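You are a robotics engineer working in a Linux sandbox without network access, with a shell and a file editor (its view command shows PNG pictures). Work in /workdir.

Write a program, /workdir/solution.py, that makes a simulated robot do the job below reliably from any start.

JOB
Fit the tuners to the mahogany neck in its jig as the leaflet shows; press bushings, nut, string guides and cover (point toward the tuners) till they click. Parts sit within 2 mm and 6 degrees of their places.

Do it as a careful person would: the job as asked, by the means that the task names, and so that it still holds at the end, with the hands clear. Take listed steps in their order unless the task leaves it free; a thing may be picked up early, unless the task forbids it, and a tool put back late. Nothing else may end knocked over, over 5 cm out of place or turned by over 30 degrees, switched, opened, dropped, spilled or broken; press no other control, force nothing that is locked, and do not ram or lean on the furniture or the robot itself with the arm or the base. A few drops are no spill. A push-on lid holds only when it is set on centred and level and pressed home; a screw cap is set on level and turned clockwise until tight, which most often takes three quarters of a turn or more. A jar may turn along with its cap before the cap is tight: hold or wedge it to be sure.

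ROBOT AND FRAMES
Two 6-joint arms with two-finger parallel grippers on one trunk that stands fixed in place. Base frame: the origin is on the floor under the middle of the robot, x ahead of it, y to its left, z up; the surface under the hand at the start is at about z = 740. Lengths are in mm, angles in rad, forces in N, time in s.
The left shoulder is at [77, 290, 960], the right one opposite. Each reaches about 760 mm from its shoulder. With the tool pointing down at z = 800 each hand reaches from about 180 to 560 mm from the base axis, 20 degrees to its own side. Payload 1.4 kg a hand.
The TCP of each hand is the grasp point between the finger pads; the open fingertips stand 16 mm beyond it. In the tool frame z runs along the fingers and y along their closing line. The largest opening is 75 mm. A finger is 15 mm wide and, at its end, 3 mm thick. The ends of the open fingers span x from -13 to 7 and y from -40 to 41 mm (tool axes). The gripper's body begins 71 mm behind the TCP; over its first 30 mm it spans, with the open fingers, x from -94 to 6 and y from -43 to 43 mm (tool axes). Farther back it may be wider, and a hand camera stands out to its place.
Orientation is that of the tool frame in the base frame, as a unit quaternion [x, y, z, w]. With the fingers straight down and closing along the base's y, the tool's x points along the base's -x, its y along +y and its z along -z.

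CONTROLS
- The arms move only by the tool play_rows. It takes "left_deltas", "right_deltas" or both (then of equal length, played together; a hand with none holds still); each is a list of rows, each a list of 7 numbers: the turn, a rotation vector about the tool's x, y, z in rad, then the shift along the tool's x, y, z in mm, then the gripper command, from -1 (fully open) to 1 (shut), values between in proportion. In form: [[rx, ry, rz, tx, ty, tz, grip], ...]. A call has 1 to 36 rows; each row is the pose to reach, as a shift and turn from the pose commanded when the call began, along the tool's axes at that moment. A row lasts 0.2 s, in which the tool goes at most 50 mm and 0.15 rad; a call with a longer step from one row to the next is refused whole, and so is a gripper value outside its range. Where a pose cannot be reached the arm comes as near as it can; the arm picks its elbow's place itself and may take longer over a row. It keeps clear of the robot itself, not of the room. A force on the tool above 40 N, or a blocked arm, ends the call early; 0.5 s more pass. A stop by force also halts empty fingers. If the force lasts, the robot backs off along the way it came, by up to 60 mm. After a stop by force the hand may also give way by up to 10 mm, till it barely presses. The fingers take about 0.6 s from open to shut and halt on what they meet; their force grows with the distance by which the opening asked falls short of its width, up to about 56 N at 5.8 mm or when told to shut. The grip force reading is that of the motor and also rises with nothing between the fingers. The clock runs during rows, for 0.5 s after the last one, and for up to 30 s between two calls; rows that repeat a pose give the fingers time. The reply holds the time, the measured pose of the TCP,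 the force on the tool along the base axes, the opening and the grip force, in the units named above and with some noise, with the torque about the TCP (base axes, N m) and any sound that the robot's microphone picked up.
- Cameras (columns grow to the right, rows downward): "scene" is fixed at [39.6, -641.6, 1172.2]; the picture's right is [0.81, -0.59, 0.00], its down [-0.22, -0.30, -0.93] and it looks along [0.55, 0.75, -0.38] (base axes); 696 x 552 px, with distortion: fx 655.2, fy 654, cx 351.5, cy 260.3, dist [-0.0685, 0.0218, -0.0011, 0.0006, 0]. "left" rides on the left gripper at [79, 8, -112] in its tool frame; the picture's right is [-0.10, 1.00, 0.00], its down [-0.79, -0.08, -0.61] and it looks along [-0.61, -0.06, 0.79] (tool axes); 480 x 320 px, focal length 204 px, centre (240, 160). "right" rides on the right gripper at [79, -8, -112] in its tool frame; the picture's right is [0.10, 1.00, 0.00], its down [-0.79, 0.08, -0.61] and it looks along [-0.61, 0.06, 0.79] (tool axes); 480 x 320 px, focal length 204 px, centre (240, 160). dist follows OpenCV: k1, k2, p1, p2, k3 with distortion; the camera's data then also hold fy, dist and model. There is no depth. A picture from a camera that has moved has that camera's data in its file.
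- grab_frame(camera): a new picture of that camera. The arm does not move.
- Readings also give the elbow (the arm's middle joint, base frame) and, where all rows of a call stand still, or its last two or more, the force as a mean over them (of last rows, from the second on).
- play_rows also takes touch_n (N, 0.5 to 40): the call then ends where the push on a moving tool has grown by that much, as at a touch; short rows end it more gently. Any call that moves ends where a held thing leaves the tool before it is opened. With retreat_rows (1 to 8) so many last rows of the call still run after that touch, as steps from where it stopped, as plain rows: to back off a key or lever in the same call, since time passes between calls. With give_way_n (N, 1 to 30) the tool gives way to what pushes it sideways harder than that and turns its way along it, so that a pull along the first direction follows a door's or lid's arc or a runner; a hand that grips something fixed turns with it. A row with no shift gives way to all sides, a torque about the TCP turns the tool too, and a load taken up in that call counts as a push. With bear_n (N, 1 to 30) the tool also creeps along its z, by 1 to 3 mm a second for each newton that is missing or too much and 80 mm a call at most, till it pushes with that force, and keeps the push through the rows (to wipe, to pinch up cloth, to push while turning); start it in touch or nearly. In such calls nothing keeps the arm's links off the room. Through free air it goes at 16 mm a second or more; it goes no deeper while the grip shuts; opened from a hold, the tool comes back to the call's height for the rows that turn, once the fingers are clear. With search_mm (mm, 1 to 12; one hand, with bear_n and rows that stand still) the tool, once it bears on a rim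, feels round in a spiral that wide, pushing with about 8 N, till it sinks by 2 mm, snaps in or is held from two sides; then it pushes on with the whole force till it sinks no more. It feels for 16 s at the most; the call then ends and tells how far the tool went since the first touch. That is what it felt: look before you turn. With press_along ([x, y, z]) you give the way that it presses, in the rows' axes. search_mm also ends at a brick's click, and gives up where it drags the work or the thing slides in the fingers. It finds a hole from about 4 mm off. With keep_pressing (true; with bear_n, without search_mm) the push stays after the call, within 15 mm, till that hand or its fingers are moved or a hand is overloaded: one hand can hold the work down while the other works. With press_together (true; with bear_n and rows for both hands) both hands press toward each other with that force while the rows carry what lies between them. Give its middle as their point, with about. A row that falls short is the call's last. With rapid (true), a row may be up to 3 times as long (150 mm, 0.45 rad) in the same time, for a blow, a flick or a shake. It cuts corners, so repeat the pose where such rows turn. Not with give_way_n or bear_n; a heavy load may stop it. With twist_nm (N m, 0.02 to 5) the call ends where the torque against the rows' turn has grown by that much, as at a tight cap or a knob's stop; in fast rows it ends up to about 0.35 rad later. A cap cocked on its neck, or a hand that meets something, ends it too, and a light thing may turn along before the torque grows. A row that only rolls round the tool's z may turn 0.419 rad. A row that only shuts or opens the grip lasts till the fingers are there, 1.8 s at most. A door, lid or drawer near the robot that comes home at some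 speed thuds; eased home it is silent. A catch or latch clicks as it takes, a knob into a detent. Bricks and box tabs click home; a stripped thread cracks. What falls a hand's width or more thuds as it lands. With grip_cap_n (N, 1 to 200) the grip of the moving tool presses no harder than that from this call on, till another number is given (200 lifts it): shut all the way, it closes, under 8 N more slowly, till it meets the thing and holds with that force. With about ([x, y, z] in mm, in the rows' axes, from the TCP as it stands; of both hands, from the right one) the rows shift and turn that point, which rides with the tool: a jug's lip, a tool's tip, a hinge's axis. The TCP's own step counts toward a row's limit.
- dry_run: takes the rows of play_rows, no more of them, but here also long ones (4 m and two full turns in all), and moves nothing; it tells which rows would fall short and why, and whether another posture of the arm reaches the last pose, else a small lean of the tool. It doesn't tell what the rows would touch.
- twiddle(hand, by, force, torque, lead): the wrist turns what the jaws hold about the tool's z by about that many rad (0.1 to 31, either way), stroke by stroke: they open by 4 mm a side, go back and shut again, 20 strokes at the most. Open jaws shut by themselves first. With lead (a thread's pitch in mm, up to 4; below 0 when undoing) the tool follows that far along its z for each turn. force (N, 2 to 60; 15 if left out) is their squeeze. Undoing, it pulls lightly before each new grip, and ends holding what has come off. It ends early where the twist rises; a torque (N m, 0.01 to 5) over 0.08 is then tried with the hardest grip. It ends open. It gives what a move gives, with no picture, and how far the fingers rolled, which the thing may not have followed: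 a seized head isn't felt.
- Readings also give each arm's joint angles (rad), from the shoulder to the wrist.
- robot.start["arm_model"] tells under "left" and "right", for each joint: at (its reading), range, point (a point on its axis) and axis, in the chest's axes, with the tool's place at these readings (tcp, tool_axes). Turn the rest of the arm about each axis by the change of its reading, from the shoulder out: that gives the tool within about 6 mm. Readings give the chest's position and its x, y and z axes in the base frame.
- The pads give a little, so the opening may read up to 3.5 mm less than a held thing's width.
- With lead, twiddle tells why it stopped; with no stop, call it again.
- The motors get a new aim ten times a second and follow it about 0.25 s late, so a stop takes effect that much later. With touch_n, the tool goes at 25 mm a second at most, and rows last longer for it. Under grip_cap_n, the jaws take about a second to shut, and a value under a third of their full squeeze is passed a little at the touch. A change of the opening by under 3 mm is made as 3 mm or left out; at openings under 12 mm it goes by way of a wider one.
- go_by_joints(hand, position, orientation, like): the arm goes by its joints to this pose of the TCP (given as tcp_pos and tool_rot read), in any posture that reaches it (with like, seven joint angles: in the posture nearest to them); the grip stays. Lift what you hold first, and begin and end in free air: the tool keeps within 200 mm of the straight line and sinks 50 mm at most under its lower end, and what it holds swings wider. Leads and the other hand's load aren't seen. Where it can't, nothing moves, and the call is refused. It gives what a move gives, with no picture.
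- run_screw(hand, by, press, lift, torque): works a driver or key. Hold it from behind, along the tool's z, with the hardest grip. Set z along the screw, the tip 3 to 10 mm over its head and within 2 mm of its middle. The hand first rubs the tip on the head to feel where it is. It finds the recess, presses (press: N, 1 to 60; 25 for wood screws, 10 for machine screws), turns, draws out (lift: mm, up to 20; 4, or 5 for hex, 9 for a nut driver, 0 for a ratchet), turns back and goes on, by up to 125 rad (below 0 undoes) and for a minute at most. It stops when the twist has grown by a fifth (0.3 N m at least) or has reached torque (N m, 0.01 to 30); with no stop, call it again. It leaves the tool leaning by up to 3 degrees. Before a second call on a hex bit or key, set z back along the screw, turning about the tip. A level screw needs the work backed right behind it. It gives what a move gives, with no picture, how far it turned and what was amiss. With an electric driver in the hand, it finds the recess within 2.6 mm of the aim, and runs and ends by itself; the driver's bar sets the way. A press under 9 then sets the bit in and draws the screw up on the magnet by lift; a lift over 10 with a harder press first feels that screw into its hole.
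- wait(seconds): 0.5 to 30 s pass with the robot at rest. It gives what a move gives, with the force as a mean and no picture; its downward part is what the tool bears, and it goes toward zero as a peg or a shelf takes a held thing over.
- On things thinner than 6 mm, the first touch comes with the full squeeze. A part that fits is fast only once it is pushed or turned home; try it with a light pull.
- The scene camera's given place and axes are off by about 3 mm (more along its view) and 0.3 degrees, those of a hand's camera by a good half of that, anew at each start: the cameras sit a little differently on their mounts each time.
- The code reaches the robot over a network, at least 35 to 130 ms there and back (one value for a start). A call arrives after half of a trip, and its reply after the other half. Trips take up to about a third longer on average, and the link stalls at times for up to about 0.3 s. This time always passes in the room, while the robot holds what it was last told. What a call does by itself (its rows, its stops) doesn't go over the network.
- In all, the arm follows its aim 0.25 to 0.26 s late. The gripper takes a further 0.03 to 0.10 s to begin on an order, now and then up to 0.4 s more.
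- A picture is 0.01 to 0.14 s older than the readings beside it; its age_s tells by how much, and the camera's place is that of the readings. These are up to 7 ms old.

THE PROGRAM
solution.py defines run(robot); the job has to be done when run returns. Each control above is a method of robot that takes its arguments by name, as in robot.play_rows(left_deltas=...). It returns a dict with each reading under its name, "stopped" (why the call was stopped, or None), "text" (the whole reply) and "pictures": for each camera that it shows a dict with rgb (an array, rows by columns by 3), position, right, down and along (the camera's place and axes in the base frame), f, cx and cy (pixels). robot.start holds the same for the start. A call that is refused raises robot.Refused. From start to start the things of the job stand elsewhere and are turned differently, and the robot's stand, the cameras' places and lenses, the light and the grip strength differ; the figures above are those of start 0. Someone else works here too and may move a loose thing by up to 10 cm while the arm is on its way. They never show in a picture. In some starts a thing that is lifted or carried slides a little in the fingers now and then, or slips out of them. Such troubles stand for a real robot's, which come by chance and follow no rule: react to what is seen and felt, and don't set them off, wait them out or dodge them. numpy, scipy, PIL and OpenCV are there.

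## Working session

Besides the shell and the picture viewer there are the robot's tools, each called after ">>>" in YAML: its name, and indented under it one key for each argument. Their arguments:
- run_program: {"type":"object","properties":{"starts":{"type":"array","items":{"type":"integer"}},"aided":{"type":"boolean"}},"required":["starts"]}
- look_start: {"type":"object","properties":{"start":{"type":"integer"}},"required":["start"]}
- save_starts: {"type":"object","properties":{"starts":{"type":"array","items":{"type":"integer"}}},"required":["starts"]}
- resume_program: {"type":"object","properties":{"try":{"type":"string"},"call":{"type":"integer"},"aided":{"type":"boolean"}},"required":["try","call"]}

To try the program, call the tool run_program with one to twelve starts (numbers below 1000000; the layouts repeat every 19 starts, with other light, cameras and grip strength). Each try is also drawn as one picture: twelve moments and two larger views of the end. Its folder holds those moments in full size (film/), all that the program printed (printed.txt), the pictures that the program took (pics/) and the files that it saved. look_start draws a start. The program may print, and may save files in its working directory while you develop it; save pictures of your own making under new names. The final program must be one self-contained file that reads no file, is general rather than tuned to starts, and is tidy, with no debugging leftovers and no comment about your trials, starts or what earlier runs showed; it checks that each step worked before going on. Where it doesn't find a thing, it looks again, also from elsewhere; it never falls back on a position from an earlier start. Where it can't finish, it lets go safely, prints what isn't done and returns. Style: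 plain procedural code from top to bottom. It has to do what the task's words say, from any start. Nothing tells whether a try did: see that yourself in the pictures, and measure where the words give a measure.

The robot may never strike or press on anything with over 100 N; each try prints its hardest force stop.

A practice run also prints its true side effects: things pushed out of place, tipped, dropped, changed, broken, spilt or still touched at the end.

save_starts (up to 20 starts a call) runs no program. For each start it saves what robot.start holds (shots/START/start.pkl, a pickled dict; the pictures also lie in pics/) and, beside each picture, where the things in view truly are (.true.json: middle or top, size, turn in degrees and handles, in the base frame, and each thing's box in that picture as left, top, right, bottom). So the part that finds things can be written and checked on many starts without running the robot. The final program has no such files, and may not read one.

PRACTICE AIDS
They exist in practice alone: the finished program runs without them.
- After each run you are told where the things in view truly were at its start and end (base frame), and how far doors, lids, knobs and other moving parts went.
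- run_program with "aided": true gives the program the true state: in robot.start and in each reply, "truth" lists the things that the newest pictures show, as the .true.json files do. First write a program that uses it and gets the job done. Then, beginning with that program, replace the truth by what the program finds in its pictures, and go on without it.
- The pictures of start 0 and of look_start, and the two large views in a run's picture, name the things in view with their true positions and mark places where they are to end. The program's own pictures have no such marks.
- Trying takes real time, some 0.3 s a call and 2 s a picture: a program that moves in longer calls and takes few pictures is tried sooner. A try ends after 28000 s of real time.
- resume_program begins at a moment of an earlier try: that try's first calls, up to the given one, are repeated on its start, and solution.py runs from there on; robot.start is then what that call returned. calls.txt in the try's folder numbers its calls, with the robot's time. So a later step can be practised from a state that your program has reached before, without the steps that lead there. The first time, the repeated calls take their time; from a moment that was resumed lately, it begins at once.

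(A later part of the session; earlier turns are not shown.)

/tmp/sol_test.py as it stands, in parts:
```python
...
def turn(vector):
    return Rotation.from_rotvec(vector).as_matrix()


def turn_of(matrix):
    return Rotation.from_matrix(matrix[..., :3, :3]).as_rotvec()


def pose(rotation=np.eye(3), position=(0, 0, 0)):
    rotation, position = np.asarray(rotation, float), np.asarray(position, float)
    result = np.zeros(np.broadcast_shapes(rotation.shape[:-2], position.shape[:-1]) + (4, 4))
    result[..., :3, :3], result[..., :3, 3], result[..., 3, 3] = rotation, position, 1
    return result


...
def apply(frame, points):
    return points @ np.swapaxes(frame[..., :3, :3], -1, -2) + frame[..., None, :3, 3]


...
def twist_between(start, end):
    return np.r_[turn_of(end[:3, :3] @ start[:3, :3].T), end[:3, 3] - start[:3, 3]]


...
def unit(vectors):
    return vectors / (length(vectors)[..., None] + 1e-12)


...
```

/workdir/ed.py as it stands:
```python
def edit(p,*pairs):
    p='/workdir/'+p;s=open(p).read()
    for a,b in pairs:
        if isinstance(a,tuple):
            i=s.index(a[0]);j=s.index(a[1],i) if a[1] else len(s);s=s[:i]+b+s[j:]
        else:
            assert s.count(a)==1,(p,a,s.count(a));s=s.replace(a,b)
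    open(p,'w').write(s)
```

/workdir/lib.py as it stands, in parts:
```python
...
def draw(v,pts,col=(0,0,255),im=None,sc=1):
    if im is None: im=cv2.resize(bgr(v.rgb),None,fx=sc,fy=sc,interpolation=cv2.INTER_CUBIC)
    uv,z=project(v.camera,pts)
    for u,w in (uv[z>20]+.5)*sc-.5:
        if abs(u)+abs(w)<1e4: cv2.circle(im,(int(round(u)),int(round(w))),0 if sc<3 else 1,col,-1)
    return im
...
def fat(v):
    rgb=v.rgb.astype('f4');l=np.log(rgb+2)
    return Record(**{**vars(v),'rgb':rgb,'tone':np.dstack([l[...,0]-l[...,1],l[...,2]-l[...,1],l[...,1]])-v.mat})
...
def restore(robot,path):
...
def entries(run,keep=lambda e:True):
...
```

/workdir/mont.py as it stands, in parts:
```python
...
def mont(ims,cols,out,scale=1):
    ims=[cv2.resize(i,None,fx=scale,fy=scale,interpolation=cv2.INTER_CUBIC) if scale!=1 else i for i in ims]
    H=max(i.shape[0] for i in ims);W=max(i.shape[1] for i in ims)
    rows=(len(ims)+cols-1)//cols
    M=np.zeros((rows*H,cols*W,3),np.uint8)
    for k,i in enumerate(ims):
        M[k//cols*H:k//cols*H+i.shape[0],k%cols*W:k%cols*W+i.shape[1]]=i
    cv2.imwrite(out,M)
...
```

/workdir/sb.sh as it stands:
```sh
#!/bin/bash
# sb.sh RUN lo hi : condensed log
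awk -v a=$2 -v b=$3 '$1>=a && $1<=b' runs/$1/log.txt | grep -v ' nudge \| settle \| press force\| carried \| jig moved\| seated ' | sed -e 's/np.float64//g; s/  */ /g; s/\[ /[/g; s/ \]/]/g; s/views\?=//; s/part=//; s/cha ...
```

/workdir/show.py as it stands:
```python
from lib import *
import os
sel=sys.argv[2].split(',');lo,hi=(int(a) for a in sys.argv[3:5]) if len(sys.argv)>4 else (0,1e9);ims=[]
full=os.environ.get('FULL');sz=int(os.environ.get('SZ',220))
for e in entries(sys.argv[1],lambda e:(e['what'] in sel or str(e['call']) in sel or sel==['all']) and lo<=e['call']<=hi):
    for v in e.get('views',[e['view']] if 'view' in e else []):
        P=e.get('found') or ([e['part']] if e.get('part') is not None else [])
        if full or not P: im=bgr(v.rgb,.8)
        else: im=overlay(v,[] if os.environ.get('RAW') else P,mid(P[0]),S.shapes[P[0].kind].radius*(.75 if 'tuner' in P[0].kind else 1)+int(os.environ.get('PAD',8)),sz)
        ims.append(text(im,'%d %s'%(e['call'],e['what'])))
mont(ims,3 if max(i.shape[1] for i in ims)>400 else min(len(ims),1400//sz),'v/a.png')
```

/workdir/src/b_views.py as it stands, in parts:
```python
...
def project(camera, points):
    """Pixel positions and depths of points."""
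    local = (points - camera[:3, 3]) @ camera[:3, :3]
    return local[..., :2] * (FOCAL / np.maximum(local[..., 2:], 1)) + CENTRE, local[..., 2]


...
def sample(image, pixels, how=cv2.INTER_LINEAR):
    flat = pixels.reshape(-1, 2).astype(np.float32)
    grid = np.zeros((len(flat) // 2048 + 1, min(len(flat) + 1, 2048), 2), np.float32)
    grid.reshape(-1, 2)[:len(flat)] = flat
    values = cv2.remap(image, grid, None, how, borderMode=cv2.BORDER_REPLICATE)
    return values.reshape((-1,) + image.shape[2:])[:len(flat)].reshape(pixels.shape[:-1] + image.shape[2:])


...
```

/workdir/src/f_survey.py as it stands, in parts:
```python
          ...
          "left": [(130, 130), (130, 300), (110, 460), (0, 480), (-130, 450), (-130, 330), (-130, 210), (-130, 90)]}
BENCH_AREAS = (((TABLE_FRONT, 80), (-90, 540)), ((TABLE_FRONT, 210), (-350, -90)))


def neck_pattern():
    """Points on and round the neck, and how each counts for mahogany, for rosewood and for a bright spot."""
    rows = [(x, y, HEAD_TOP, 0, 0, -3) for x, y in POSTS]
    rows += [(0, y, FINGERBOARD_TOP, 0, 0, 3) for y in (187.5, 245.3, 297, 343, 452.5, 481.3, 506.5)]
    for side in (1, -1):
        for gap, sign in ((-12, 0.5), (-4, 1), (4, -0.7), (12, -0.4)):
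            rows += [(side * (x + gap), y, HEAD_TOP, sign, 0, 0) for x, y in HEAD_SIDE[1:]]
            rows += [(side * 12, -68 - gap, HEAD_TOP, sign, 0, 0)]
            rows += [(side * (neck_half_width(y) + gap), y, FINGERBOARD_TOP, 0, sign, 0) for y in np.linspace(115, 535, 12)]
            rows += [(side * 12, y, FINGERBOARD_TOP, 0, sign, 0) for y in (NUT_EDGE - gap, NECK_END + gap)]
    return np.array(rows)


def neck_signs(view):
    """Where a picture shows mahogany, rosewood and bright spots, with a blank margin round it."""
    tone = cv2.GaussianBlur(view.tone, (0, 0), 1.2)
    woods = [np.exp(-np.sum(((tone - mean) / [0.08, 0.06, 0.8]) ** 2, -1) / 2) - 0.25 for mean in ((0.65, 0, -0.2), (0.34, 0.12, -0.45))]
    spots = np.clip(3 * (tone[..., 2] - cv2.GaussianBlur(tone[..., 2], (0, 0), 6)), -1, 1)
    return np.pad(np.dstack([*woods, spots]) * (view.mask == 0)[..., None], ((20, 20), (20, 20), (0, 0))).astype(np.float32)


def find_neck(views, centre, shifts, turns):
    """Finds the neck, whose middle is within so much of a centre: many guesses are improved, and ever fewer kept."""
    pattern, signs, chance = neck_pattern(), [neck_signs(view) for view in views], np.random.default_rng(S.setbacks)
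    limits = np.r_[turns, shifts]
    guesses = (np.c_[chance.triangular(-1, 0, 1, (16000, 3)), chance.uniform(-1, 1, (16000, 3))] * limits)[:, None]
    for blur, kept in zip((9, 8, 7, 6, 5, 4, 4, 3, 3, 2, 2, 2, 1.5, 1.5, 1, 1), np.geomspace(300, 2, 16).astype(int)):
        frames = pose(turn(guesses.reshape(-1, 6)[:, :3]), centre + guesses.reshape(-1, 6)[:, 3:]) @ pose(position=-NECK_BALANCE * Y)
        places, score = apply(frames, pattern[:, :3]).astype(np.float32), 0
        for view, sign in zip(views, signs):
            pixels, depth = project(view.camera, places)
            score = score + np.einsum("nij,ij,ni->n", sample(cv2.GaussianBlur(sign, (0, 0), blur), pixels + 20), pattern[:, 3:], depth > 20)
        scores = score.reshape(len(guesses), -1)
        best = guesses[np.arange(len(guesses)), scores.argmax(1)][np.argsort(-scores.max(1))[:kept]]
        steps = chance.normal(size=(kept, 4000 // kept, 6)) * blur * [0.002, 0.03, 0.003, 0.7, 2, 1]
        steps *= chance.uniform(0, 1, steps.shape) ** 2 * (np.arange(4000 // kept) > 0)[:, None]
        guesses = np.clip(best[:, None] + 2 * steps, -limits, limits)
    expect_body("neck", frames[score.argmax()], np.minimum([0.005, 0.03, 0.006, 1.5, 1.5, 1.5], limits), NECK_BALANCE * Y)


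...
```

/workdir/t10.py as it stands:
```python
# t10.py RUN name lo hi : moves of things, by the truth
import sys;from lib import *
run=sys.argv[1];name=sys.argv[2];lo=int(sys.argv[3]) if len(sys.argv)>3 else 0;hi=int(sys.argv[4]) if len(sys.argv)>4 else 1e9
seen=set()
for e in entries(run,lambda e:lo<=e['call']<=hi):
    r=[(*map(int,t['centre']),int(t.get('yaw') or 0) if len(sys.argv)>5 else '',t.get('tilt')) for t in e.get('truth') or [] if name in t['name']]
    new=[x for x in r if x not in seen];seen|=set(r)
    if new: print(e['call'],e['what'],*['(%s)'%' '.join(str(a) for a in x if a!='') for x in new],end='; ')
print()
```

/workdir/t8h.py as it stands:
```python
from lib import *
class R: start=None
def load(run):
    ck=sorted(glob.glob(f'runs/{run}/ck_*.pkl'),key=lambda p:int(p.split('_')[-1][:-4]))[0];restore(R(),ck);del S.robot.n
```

>>> resume_program:
  try: "runs/070_start3"
  call: 471
  aided: true

```text
start 3: the program ran to its end; ended at 1725 s after 1014 calls; force stops 0; side effects: none; picture: runs/078_start3/film.png
truly, at the start (base frame, mm): mahogany neck middle [564.0, 230.0, 777.0], turned -92.0 degrees; bass side tuner middle [321.0, -118.0, 761.0], turned 115.0 degrees; bass side tuner middle [505.0, -292.0, 767.0], turned -173.0 degrees; bass side tuner middle [578.0, -176.0, 768.0], turned 123.0 degrees; treble side tuner middle [386.0, -302.0, 762.0], turned -169.0 degrees; treble side tuner middle [445.0, -244.0, 767.0], turned 90.0 degrees; treble side tuner middle [580.0, -239.0, 767.0], turned 118.0 degrees; tuner bushing middle [328.0, -53.0, 753.0], turned -88.0 degrees; tuner bushing middle [264.0, 269.0, 744.0], turned 118.0 degrees; tuner bushing middle [332.0, 79.0, 753.0], turned -94.0 degrees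; tuner bushing middle [279.0, 186.0, 744.0], turned -88.0 degrees; tuner bushing middle [342.0, -13.0, 746.0], turned 180.0 degrees; tuner bushing middle [278.0, 77.0, 744.0], turned -38.0 degrees; bone nut middle [305.0, 326.0, 751.0], turned -147.0 degrees; truss rod cover middle [305.0, 366.0, 754.0], turned -85.0 degrees; string guide middle [320.0, 409.0, 753.0], turned -165.0 degrees
truly, at the end (base frame, mm): mahogany neck middle [505.0, 221.0, 770.0], turned -90.0 degrees; tuner bushing middle [264.0, 269.0, 744.0], turned 118.0 degrees; tuner bushing middle [332.0, 79.0, 753.0], turned -94.0 degrees; tuner bushing middle [279.0, 186.0, 744.0], turned -88.0 degrees; tuner bushing middle [278.0, 77.0, 744.0], turned -38.0 degrees; bone nut middle [305.0, 326.0, 751.0], turned -147.0 degrees; truss rod cover middle [305.0, 366.0, 754.0], turned -85.0 degrees; string guide middle [320.0, 409.0, 753.0], turned -165.0 degrees; string guide middle [323.0, 134.0, 753.0], turned -35.0 degrees; neck cradle middle [577.0, 229.0, 752.0], turned -91.0 degrees; leaflet middle [759.0, 208.0, 873.0], turned -89.0 degrees; neck jig middle [442.0, 222.0, 755.0], turned -90.0 degrees; fittings board middle [312.0, 170.0, 748.0], turned -90.0 degrees; tuner board middle [445.0, -205.0, 744.0], turned -90.0 degrees
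the neck: dropped
the neck: the neck isn't to be found
the neck: the neck isn't to be found
the neck: the neck isn't to be found
the neck: the neck isn't to be found
the neck: the neck isn't to be found
the neck: the neck isn't to be found
the neck: the neck isn't to be found
the neck: the neck isn't to be found
the neck: the neck isn't to be found
the neck: the neck isn't to be found
the neck: the neck isn't to be found
the neck: the neck isn't to be found
the neck: the neck isn't to be found
STOP Defeat()
1485 422s
```

```bash
cd /workdir && ./sb.sh 077_start33 576 900 200; python t10.py 077_start33 neck 0 2000 y; grep findneck runs/078_start3/log.txt | sed 's/truth_.*//; s/  */ /g' | head -8 | cut -c1-170
```

```text
602 neck m120/70,m178/117,m175/151,m194/179 off=[147.6 6. -6.],[141.6 5.9 -5.7],[134.8 5.8 -5.3] neck=[0.1 0.1 1.5 148.8 7.7 764.3] truth_=[([685.0, 227.0, 777.0], 0, [764.0, 791.0])]
602 neckgrip choice=[-90. 30. 28. 0.] cost=16.29
617 shut miss=[0.3 -0.1 0.3 -1.6 0.5 -1.7]
648 neck m94/25,m136/101,m154/133,m88/10 off=[121.8 6.3 -5.7],[129. 6.3 -5.6],[137.1 6.2 -5.4] neck=[0. -0.4 -1.5 122.7 7.9 764.6] truth_=[([682.0, 227.0, 777.0], 0, [764.0, 791.0])]
676 findneck m121/15,m223/3,m166/42,m119/42,m184/133,m273/157,m230/153,m217/158 neck=[-4. -47.5 -2.2 189.8 5.6 783.3] truth_=[([682.0, 227.0, 777.0], 0, [764.0, 791.0])]
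676 neck  off=[188.8 3.9 13.],[205.1 3.1 1.],[223.7 2.2 -12.6] neck=[-4. -47.5 -2.2 189.8 5.6 783.3] truth_=[([682.0, 227.0, 777.0], 0, [764.0, 791.0])]
676 setback the neck isn't to be found
712 neck m84/14,m94/27,m154/121,m168/147 off=[130.2 5.6 -3.],[133.7 5.6 -4.4],[137.7 5.6 -6.] neck=[-0.3 -0.8 -0.7 131.2 7.3 767.3] truth_=[([682.0, 227.0, 777.0], 0, [764.0, 791.0])]
724 neckgrip choice=[90. 15. 26. 0.] cost=10.75
734 shut miss=[-0.2 -0.1 -0. 0.6 0.5 -0.4]
765 neck m94/24,m121/78,m136/95,m79/9 off=[130.6 6.2 -3.7],[119.9 5.9 -4.9],[107.7 5.6 -6.2] neck=[-0.2 -1.2 2.5 131.6 7.7 766.6] truth_=[([679.0, 227.0, 777.0], 0, [764.0, 791.0])]
792 findneck m119/12,m263/10,m173/40,m113/36,m143/90,m229/98,m174/99,m173/114 neck=[-0. 1.3 1.6 142.3 7.6 764.6] truth_=[([679.0, 227.0, 777.0], 0, [764.0, 791.0])]
816 neck m159/95,m183/147,m199/177,m143/89 off=[141.5 6.2 -5.8],[135.4 6.1 -5.7],[128.4 6. -5.6] neck=[0. 0.1 1.5 142.4 7.8 764.5] truth_=[([679.0, 227.0, 777.0], 0, [764.0, 791.0])]
816 neckgrip choice=[-90. 20. 26. 0.] cost=9.10
830 shut miss=[0.2 -0.2 -0.1 -0.9 -0.4 -1.3]
889 neck m296/126,m142/85,m260/192,m181/149 off=[-0.2 -0.3 0.1],[-0. -0.3 0.4],[0.2 -0.3 0.7] neck=[0.1 0. 0.1 0.9 1.5 770.4] truth_=[([543.0, 221.0, 783.0], 0, [770.0, 797.0])]
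602 neck (685 227 777 -88 0); 648 neck (682 227 777 -89 0); 765 neck (679 227 777 -88 0); 833 carried (677 227 778 -89 0); 839 carried (665 228 793 -88 3); 842 carried (663 225 839 -90 1); 844 carried (539 224 822 -90 1); 848 carried (539 223 822 -90 1); 851 carried (542 221 818 -90 0); 854 carried (543 221 815 -90 0); 857 carried (543 221 804 -90 0); 860 carried (543 220 795 -90 0); 863 carried (542 221 788 -90 0); 889 neck (543 221 783 -90 0); 
529 findneck views=m150/2,m55/3,m8/7,m69/3,m40/0,m14/4,m63/2,m224/0 neck=[ -0.1 71.1 -14. 164.2 -101.7 780.7] 
607 findneck views=m144/5,m56/3,m2/1,m65/0,m44/1,m17/5,m68/0,m215/0 neck=[ -0. 71. -13.9 162.1 -101.5 781.1] 
685 findneck views=m147/5,m60/5,m3/1,m71/2,m42/3,m15/6,m65/0,m222/0 neck=[ 0.4 74.5 -22.9 117.8 -28.3 816.6] 
762 findneck views=m148/2,m56/3,m5/5,m62/1,m46/3,m18/4,m49/0,m213/0 neck=[ -0.1 72.5 -21.1 101.8 -38.2 826.4] 
841 findneck views=m155/4,m59/5,m7/5,m63/0,m43/0,m17/9,m60/1,m207/0 neck=[ 0. 70.9 -14. 162.7 -99.6 780.6] 
920 findneck views=m148/4,m61/2,m7/6,m64/1,m45/1,m19/10,m60/1,m209/0 neck=[ 0.1 74.5 -22.9 119.6 -27.6 816.5] 
998 findneck views=m148/1,m57/5,m3/3,m66/0,m40/3,m17/8,m45/0,m211/0 neck=[ -0.2 74.5 -22.9 121.1 -27.3 816.6] 
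1075 findneck views=m150/7,m52/2,m6/6,m68/0,m41/1,m18/9,m62/2,m206/0 neck=[ 0.4 72.2 -18. 155.7 -98.3 786.2] 
```

```bash
cd /workdir && awk '$1>=612 && $1<=632' runs/077_start33/log.txt | cut -c1-140; sed -n 612,632p runs/077_start33/calls.txt | tr '\n' ';'; FULL=1 python show.py 078_start3 findneck 520 540
```

```text
613 nudge ask=-4,6,-10,11,0,0 got=-5,2,-3,7,0,0 surplus=[-0.1  0.3 -0.3 -0.4 -1.5 -1. ]
613 settle miss=[ 0.7  2.2 -0. ] across=1.50 q3=0.61 swing=-0.16
615 nudge ask=-4,6,-12,9,0,0 got=-2,12,-23,21,0,0 surplus=[-0.1 -0.3 -0.3  1.3 -1.1  0.4]
615 settle miss=[2.  1.  1.8] across=1.50 q3=0.58 swing=-0.25
617 nudge ask=-2,2,-8,0,0,-3 got=-3,-2,5,-4,0,-5 surplus=[-0.3 -0.3 -0.2  2.4 -1.5  1.9]
617 settle miss=[ 1.6 -0.5  1.7] across=1.50 q3=0.59 swing=-0.27
617 shut miss=[ 0.3 -0.1  0.3 -1.6  0.5 -1.7]
621 settle miss=[-7.9 -0.1 -8.7] across=1.50 q3=0.87 swing=-0.16
623 nudge ask=3,0,19,13,1,1 got=2,-9,19,-10,1,0 surplus=[  0.4   3.5  -0.3 -12.6  -2.  -13.8]
623 settle miss=[-6.8 -0.  -8.8] across=1.50 q3=0.89 swing=-0.12
624 nudge ask=2,0,22,5,1,4 got=1,-10,23,-18,6,0 surplus=[  0.4   4.6  -0.2 -17.2  -1.9 -15.7]
624 settle miss=[-6.  -0.1 -8.6] across=1.50 q3=0.91 swing=-0.21
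612 727.8 s play_rows;613 729.4 s wait;614 730.1 s play_rows;615 731.7 s wait;616 732.4 s play_rows;617 734.0 s wait;618 735.1 s play_rows;619 736.7 s wait;620 738.6 s play_rows;621 740.2 s wait;622 741.5 s play_rows;623 743.1 s wait;624 744.4 s play_rows;625 745.6 s play_rows;626 747.4 s play_rows;627 747.4 s dry_run;628 748.4 s play_rows;629 751.2 s play_rows;630 752.3 s play_rows;631 753.9 s wait;632 753.9 s grab_frame;
```

View /workdir/v/a.png

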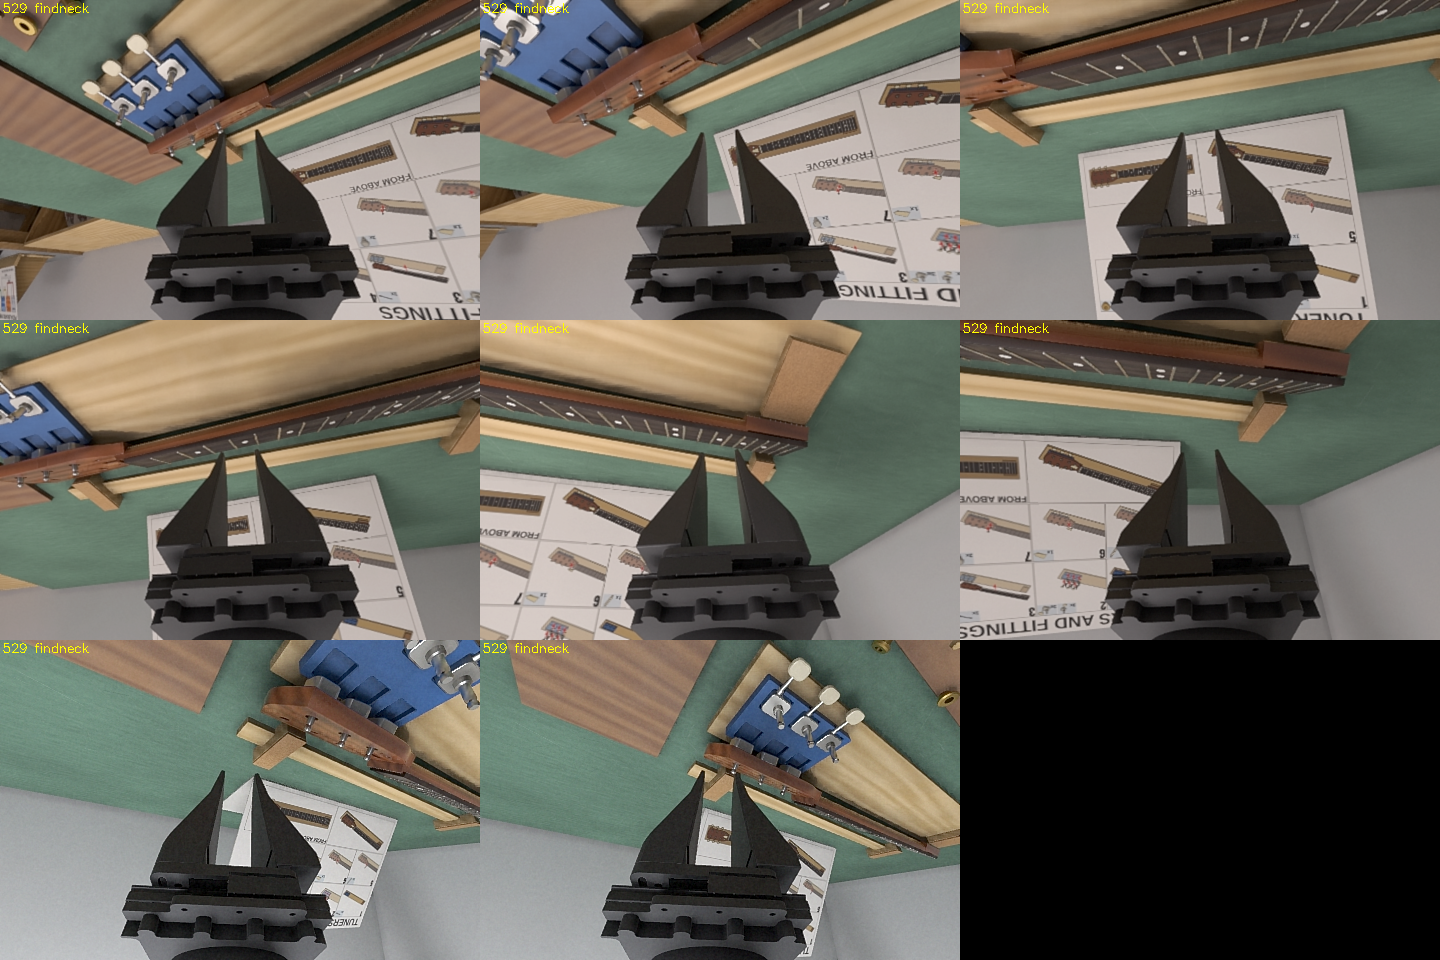

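```bash
cd /workdir && cat > t68.py <<'E'
from t8h import *
def sets():
    for run,ck,n in (('078_start3','070_start3/ck_424',3),('077_start33','071_start33/ck_576',2)):
        restore(R(),f'runs/{ck}.pkl'); del S.robot.n
        for k,e in enumerate(entries(run,lambda e:e['what']=='findneck')):
            if k>=n: break
            t=[t for t in e['truth'] if 'mahog' in t['name']][0]
            yield run,e,[fat(v) for v in e['views']],np.array(t['centre'])-S.origin,t['tilt']
if __name__=='__main__':
  for run,e,views,c,tl in sets():
    for S.setbacks in range(3):
        t=time.time();find_neck(views,(104 if '078' in run else 125,263,765),(110,110,25),(0.07,1.2,0.4))
        f=S.body['neck'];print(run,e['call'],'truth',c.round(),tl,'got',apply(f,np.array([[0,236.5,13]]))[0].round(),(turn_of(f)/DEG).round(),round(time.time()-t))
E
python - <<'E'
from ed import edit
edit('src/f_survey.py',
('''            score = score + np.einsum("nij,ij,ni->n", sample(cv2.GaussianBlur(sign, (0, 0), blur), pixels + 20), pattern[:, 3:], depth > 20)
''','''            facing = np.clip(2 * np.einsum("nij,nj->ni", unit(view.camera[:3, 3] - places), frames[:, :3, 2]) - 0.2, 0, 1) * (depth > 20)
            score = score + np.einsum("nij,ij,ni->n", sample(cv2.GaussianBlur(sign, (0, 0), blur), pixels + 20), pattern[:, 3:], facing)
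'''))
E
python t68.py
```

```text
078_start3 529 truth [ 70. 237. 770.] 38 got [211. 166. 759.] [-4. -8. -5.] 8
078_start3 529 truth [ 70. 237. 770.] 38 got [211. 166. 759.] [-4. -8. -5.] 8
078_start3 529 truth [ 70. 237. 770.] 38 got [211. 166. 759.] [-4. -8. -5.] 8
078_start3 607 truth [ 70. 237. 770.] 38 got [211. 164. 758.] [-4. -7. -4.] 8
078_start3 607 truth [ 70. 237. 770.] 38 got [211. 163. 758.] [-4. -7. -4.] 8
078_start3 607 truth [ 70. 237. 770.] 38 got [211. 163. 758.] [-4. -7. -4.] 8
078_start3 685 truth [ 70. 237. 770.] 38 got [211. 165. 758.] [-4. -7. -4.] 9
078_start3 685 truth [ 70. 237. 770.] 38 got [211. 165. 759.] [-4. -7. -4.] 8
078_start3 685 truth [ 70. 237. 770.] 38 got [211. 165. 759.] [-4. -7. -5.] 8
077_start33 676 truth [133. 246. 777.] 0 got [177. 243. 788.] [ -1. -50.   1.] 8
077_start33 676 truth [133. 246. 777.] 0 got [204. 232. 779.] [  4. -57.   4.] 8
077_start33 676 truth [133. 246. 777.] 0 got [180. 257. 790.] [  3. -65.   3.] 9
077_start33 792 truth [130. 246. 777.] 0 got [180. 245. 787.] [ -2. -59.  -0.] 9
077_start33 792 truth [130. 246. 777.] 0 got [180. 244. 787.] [ -2. -60.  -0.] 9
077_start33 792 truth [130. 246. 777.] 0 got [183. 245. 786.] [ -3. -57.  -1.] 8
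```

```bash
cd /workdir && cat > t69.py <<'E'
from t68 import *
ims=[]
for run,e,views,c,tl in sets():
    if e['call'] not in (529,676): continue
    R_=turn(Y*tl*DEG)@turn(Z*(1.5*DEG if tl==0 else 0)); f=pose(R_,c-R_@[0,236.5,13])
    pat=neck_pattern()
    for v in (views[k] for k in (2,3,7)):
        s=neck_signs(v)[20:-20,20:-20]
        ims.append(draw(v,apply(f,pat[:,:3]),(0,255,255)))
        ims.append(np.clip((s[...,::-1]*[.5,1,1]+.25)*255,0,255).astype(np.uint8).copy())
mont(ims,4,'v/a.png')
E
python t69.py
```

```text
(no output)
```

View /workdir/v/a.png

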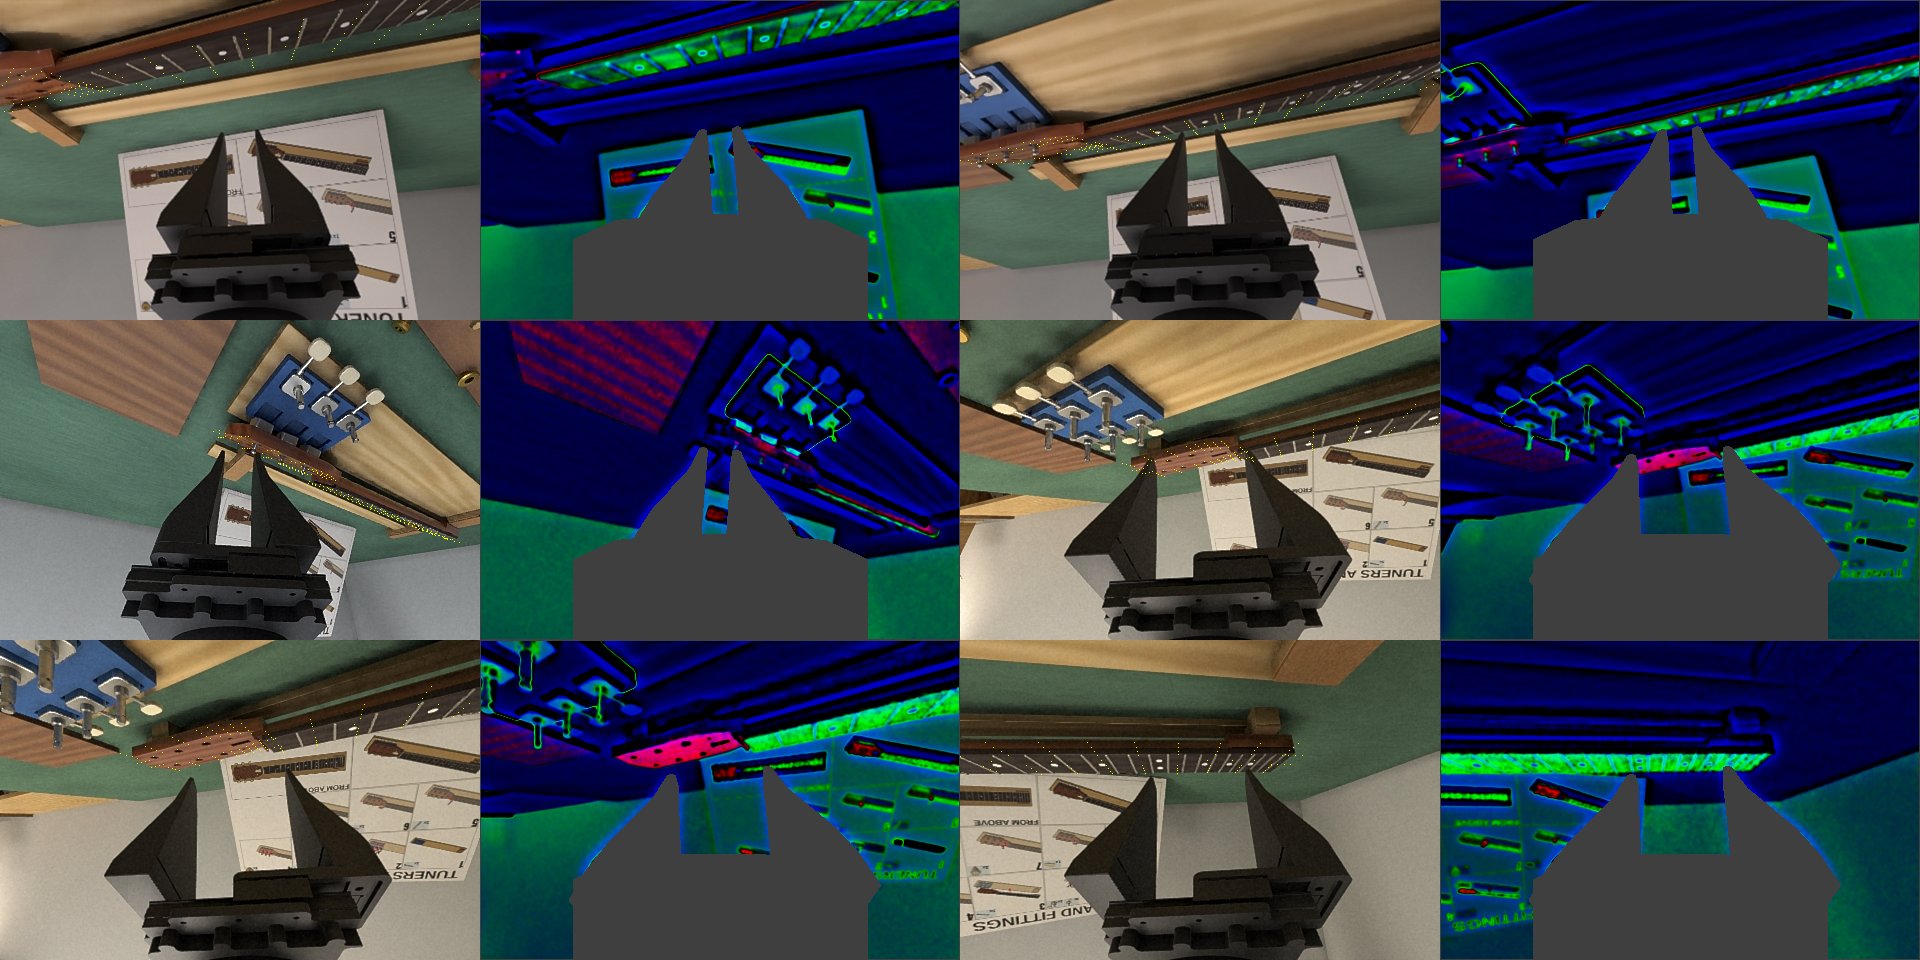

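```bash
cd /workdir && cat > t70.py <<'E'
from t68 import *
head=np.array([(x,y,14) for x in(-8,0,8,30,-30) for y in(-55,-20,20,52)],float);fb=np.array([(x,y,26) for x in(-12,12) for y in(122,155,187,217,245,272,297)],float)
def tones(v,f,P):
    uv,d=project(v.camera,apply(f,P));ok=(d>30)&(d<330)&(sample(v.mask,uv,0)==0)
    return sample(cv2.GaussianBlur(v.tone,(0,0),1.2),uv)[ok]
H=[];F=[]
for d in sorted(glob.glob('runs/071*')+glob.glob('runs/069*')):
    run=d.split('/')[1]
    for k,e in enumerate(entries(run,lambda e:e['what']=='neck')):
        if k>1: break
        for v in e['views']:
            if v.neck_matches>60: v=fat(v);H.append(tones(v,e['body']['neck'],head));F.append(tones(v,e['body']['neck'],fb))
for n,a in(('head',H),('fb',F)): print(n,np.percentile(np.vstack(a),[2,10,50,90,98],axis=0).T.round(2).tolist())
for run,e,views,c,tl in sets():
    if e['call'] not in (529,676): continue
    R_=turn(Y*tl*DEG)@turn(Z*(1.5*DEG if tl==0 else 0)); f=pose(R_,c-R_@[0,236.5,13]+[-4,0,-3]*np.array(tl>0))
    for n,P in(('head',head),('fb',fb),('leaf',None)):
        a=np.vstack([tones(v,f,P) if P is not None else tones(v,np.eye(4),np.array([(235+z/2.4,y,740+z) for y in range(0,400,20) for z in (20,50,90)])) for v in views])
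        print(run,n,np.percentile(a,[10,50,90],axis=0).T.round(2).tolist())
E
python t70.py
```

```text
head [[0.51, 0.57, 0.64, 0.69, 0.73], [-0.09, -0.06, -0.02, 0.02, 0.05], [-0.64, -0.48, -0.19, 0.11, 0.18]]
fb [[0.31, 0.33, 0.36, 0.39, 0.42], [0.08, 0.1, 0.11, 0.14, 0.16], [-1.37, -0.9, -0.55, -0.33, -0.23]]
078_start3 head [[0.53, 0.65, 0.77], [-0.27, -0.16, -0.04], [-0.62, -0.38, -0.19]]
078_start3 fb [[0.34, 0.39, 0.41], [0.03, 0.07, 0.09], [-0.89, -0.62, -0.41]]
078_start3 leaf [[0.29, 0.3, 0.47], [-0.11, 0.13, 0.14], [-0.33, 0.47, 0.73]]
077_start33 head [[0.58, 0.62, 0.66], [-0.07, -0.01, 0.02], [-0.27, -0.04, 0.1]]
077_start33 fb [[0.31, 0.37, 0.39], [0.08, 0.11, 0.14], [-0.73, -0.51, 0.14]]
077_start33 leaf [[0.27, 0.31, 0.38], [-0.01, 0.1, 0.15], [-0.62, 0.05, 0.68]]
```

```bash
cd /workdir && python - <<'E'
from ed import edit
edit('src/f_survey.py',
('''    woods = [np.exp(-np.sum(((tone - mean) / [0.08, 0.06, 0.8]) ** 2, -1) / 2) - 0.25 for mean in ((0.65, 0, -0.2), (0.34, 0.12, -0.45))]
''','''    woods = [np.exp(-np.sum(((tone - mean) / spread) ** 2, -1) / 2) - 0.25 for mean, spread in NECK_WOODS]
'''),
('''def neck_pattern():''','''NECK_WOODS = (((0.67, -0.05, -0.25), (0.08, 0.1, 0.6)), ((0.37, 0.1, -0.7), (0.06, 0.06, 0.45)))  # tones, and how far they vary


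def neck_pattern():'''),
('''-350, -90)))


NECK_WOODS''','''-350, -90)))
NECK_WOODS'''))
E
python t68.py | awk 'NR%3!=0'; cat > t71.py <<'E'
from t8h import *
for d in sorted(glob.glob('runs/071*')+glob.glob('runs/069*')):
    run=d.split('/')[1]
    try: load(run)
    except Exception: continue
    e=next(entries(run,lambda e:e['what']=='survey'));views=[fat(v) for v in e['views']]
    ref=next(entries(run,lambda e:e['what']=='neck'),None)
    find_neck(views,(135,250,764),(60,60,1),(0.002,0.005,0.1))
    f=lambda a:(twist_between(ref['body']['neck'],a)*[0,0,57,1,1,0])[2:5].round(1)
    if ref: print(run[1:3]+run[9:],f(S.body['neck']),f(e['body']['neck']),end='; ')
E
python t71.py
```

```text
078_start3 529 truth [ 70. 237. 770.] 38 got [ 49. 236. 768.] [  3. -15.   2.] 9
078_start3 529 truth [ 70. 237. 770.] 38 got [ 47. 177. 771.] [ -2. -10.  -0.] 9
078_start3 607 truth [ 70. 237. 770.] 38 got [ 54. 194. 761.] [  1. -18.   1.] 9
078_start3 607 truth [ 70. 237. 770.] 38 got [ 90. 224. 754.] [2. 4. 1.] 9
078_start3 685 truth [ 70. 237. 770.] 38 got [ 81. 223. 761.] [-4.  2. -5.] 9
078_start3 685 truth [ 70. 237. 770.] 38 got [ 91. 222. 753.] [1. 5. 1.] 9
077_start33 676 truth [133. 246. 777.] 0 got [174. 244. 792.] [ -1. -69.   0.] 8
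077_start33 676 truth [133. 246. 777.] 0 got [177. 243. 788.] [ -1. -53.   1.] 8
077_start33 792 truth [130. 246. 777.] 0 got [182. 245. 786.] [ -3. -59.  -0.] 8
077_start33 792 truth [130. 246. 777.] 0 got [182. 245. 786.] [ -3. -59.  -0.] 8
6910 [-0.1  0.  -0.2] [ 0.1  0.7 -0.3]; 6911 [0.1 1.3 0.1] [0.2 2.1 0. ]; 6912 [ 0.1  1.2 -0.7] [ 0.1  1.3 -0.8]; 6913 [ 0.   0.4 -0.2] [ 0.1  0.7 -0. ]; 6914 [ 0.1  0.8 -0.7] [ 0.2  1.  -0.5]; 6916 [ 0.1  0.6 -0.6] [ 0.2  1.2 -0.5]; 6918 [ 0.1 -0.5  0.3] [ 0.1 -0.3  0.2]; 694 [-0.2 -0.7 -0.3] [-0.1 -0.3 -0.3]; 699 [ 0.1  0.9 -0.1] [ 0.2  1.4 -0.4]; 7125 [-0.1 -0.1 -0.6] [ 0.1  0.4 -0.5]; 7127 [-0.1  0.2 -0.7] [ 0.   1.2 -0.6]; 7131 [ 0.   1.  -0.6] [ 0.1  1.8 -0.6]; 7132 [ 0.2  1.5 -0.6] [ 0.2  1.  -0.2]; 7133 [ 0.3  0.3 -0.1] [ 0.3  0.5 -0.1]; 7134 [-0.   0.3  1.7] [-0.   0.7  1.7]; 7138 [-0.   0.4 -0.4] [ 0.1  0.7 -0.3]; 7141 [ 0.  -0.4 -0.7] [ 0.1  0.4 -0.6]; 
```

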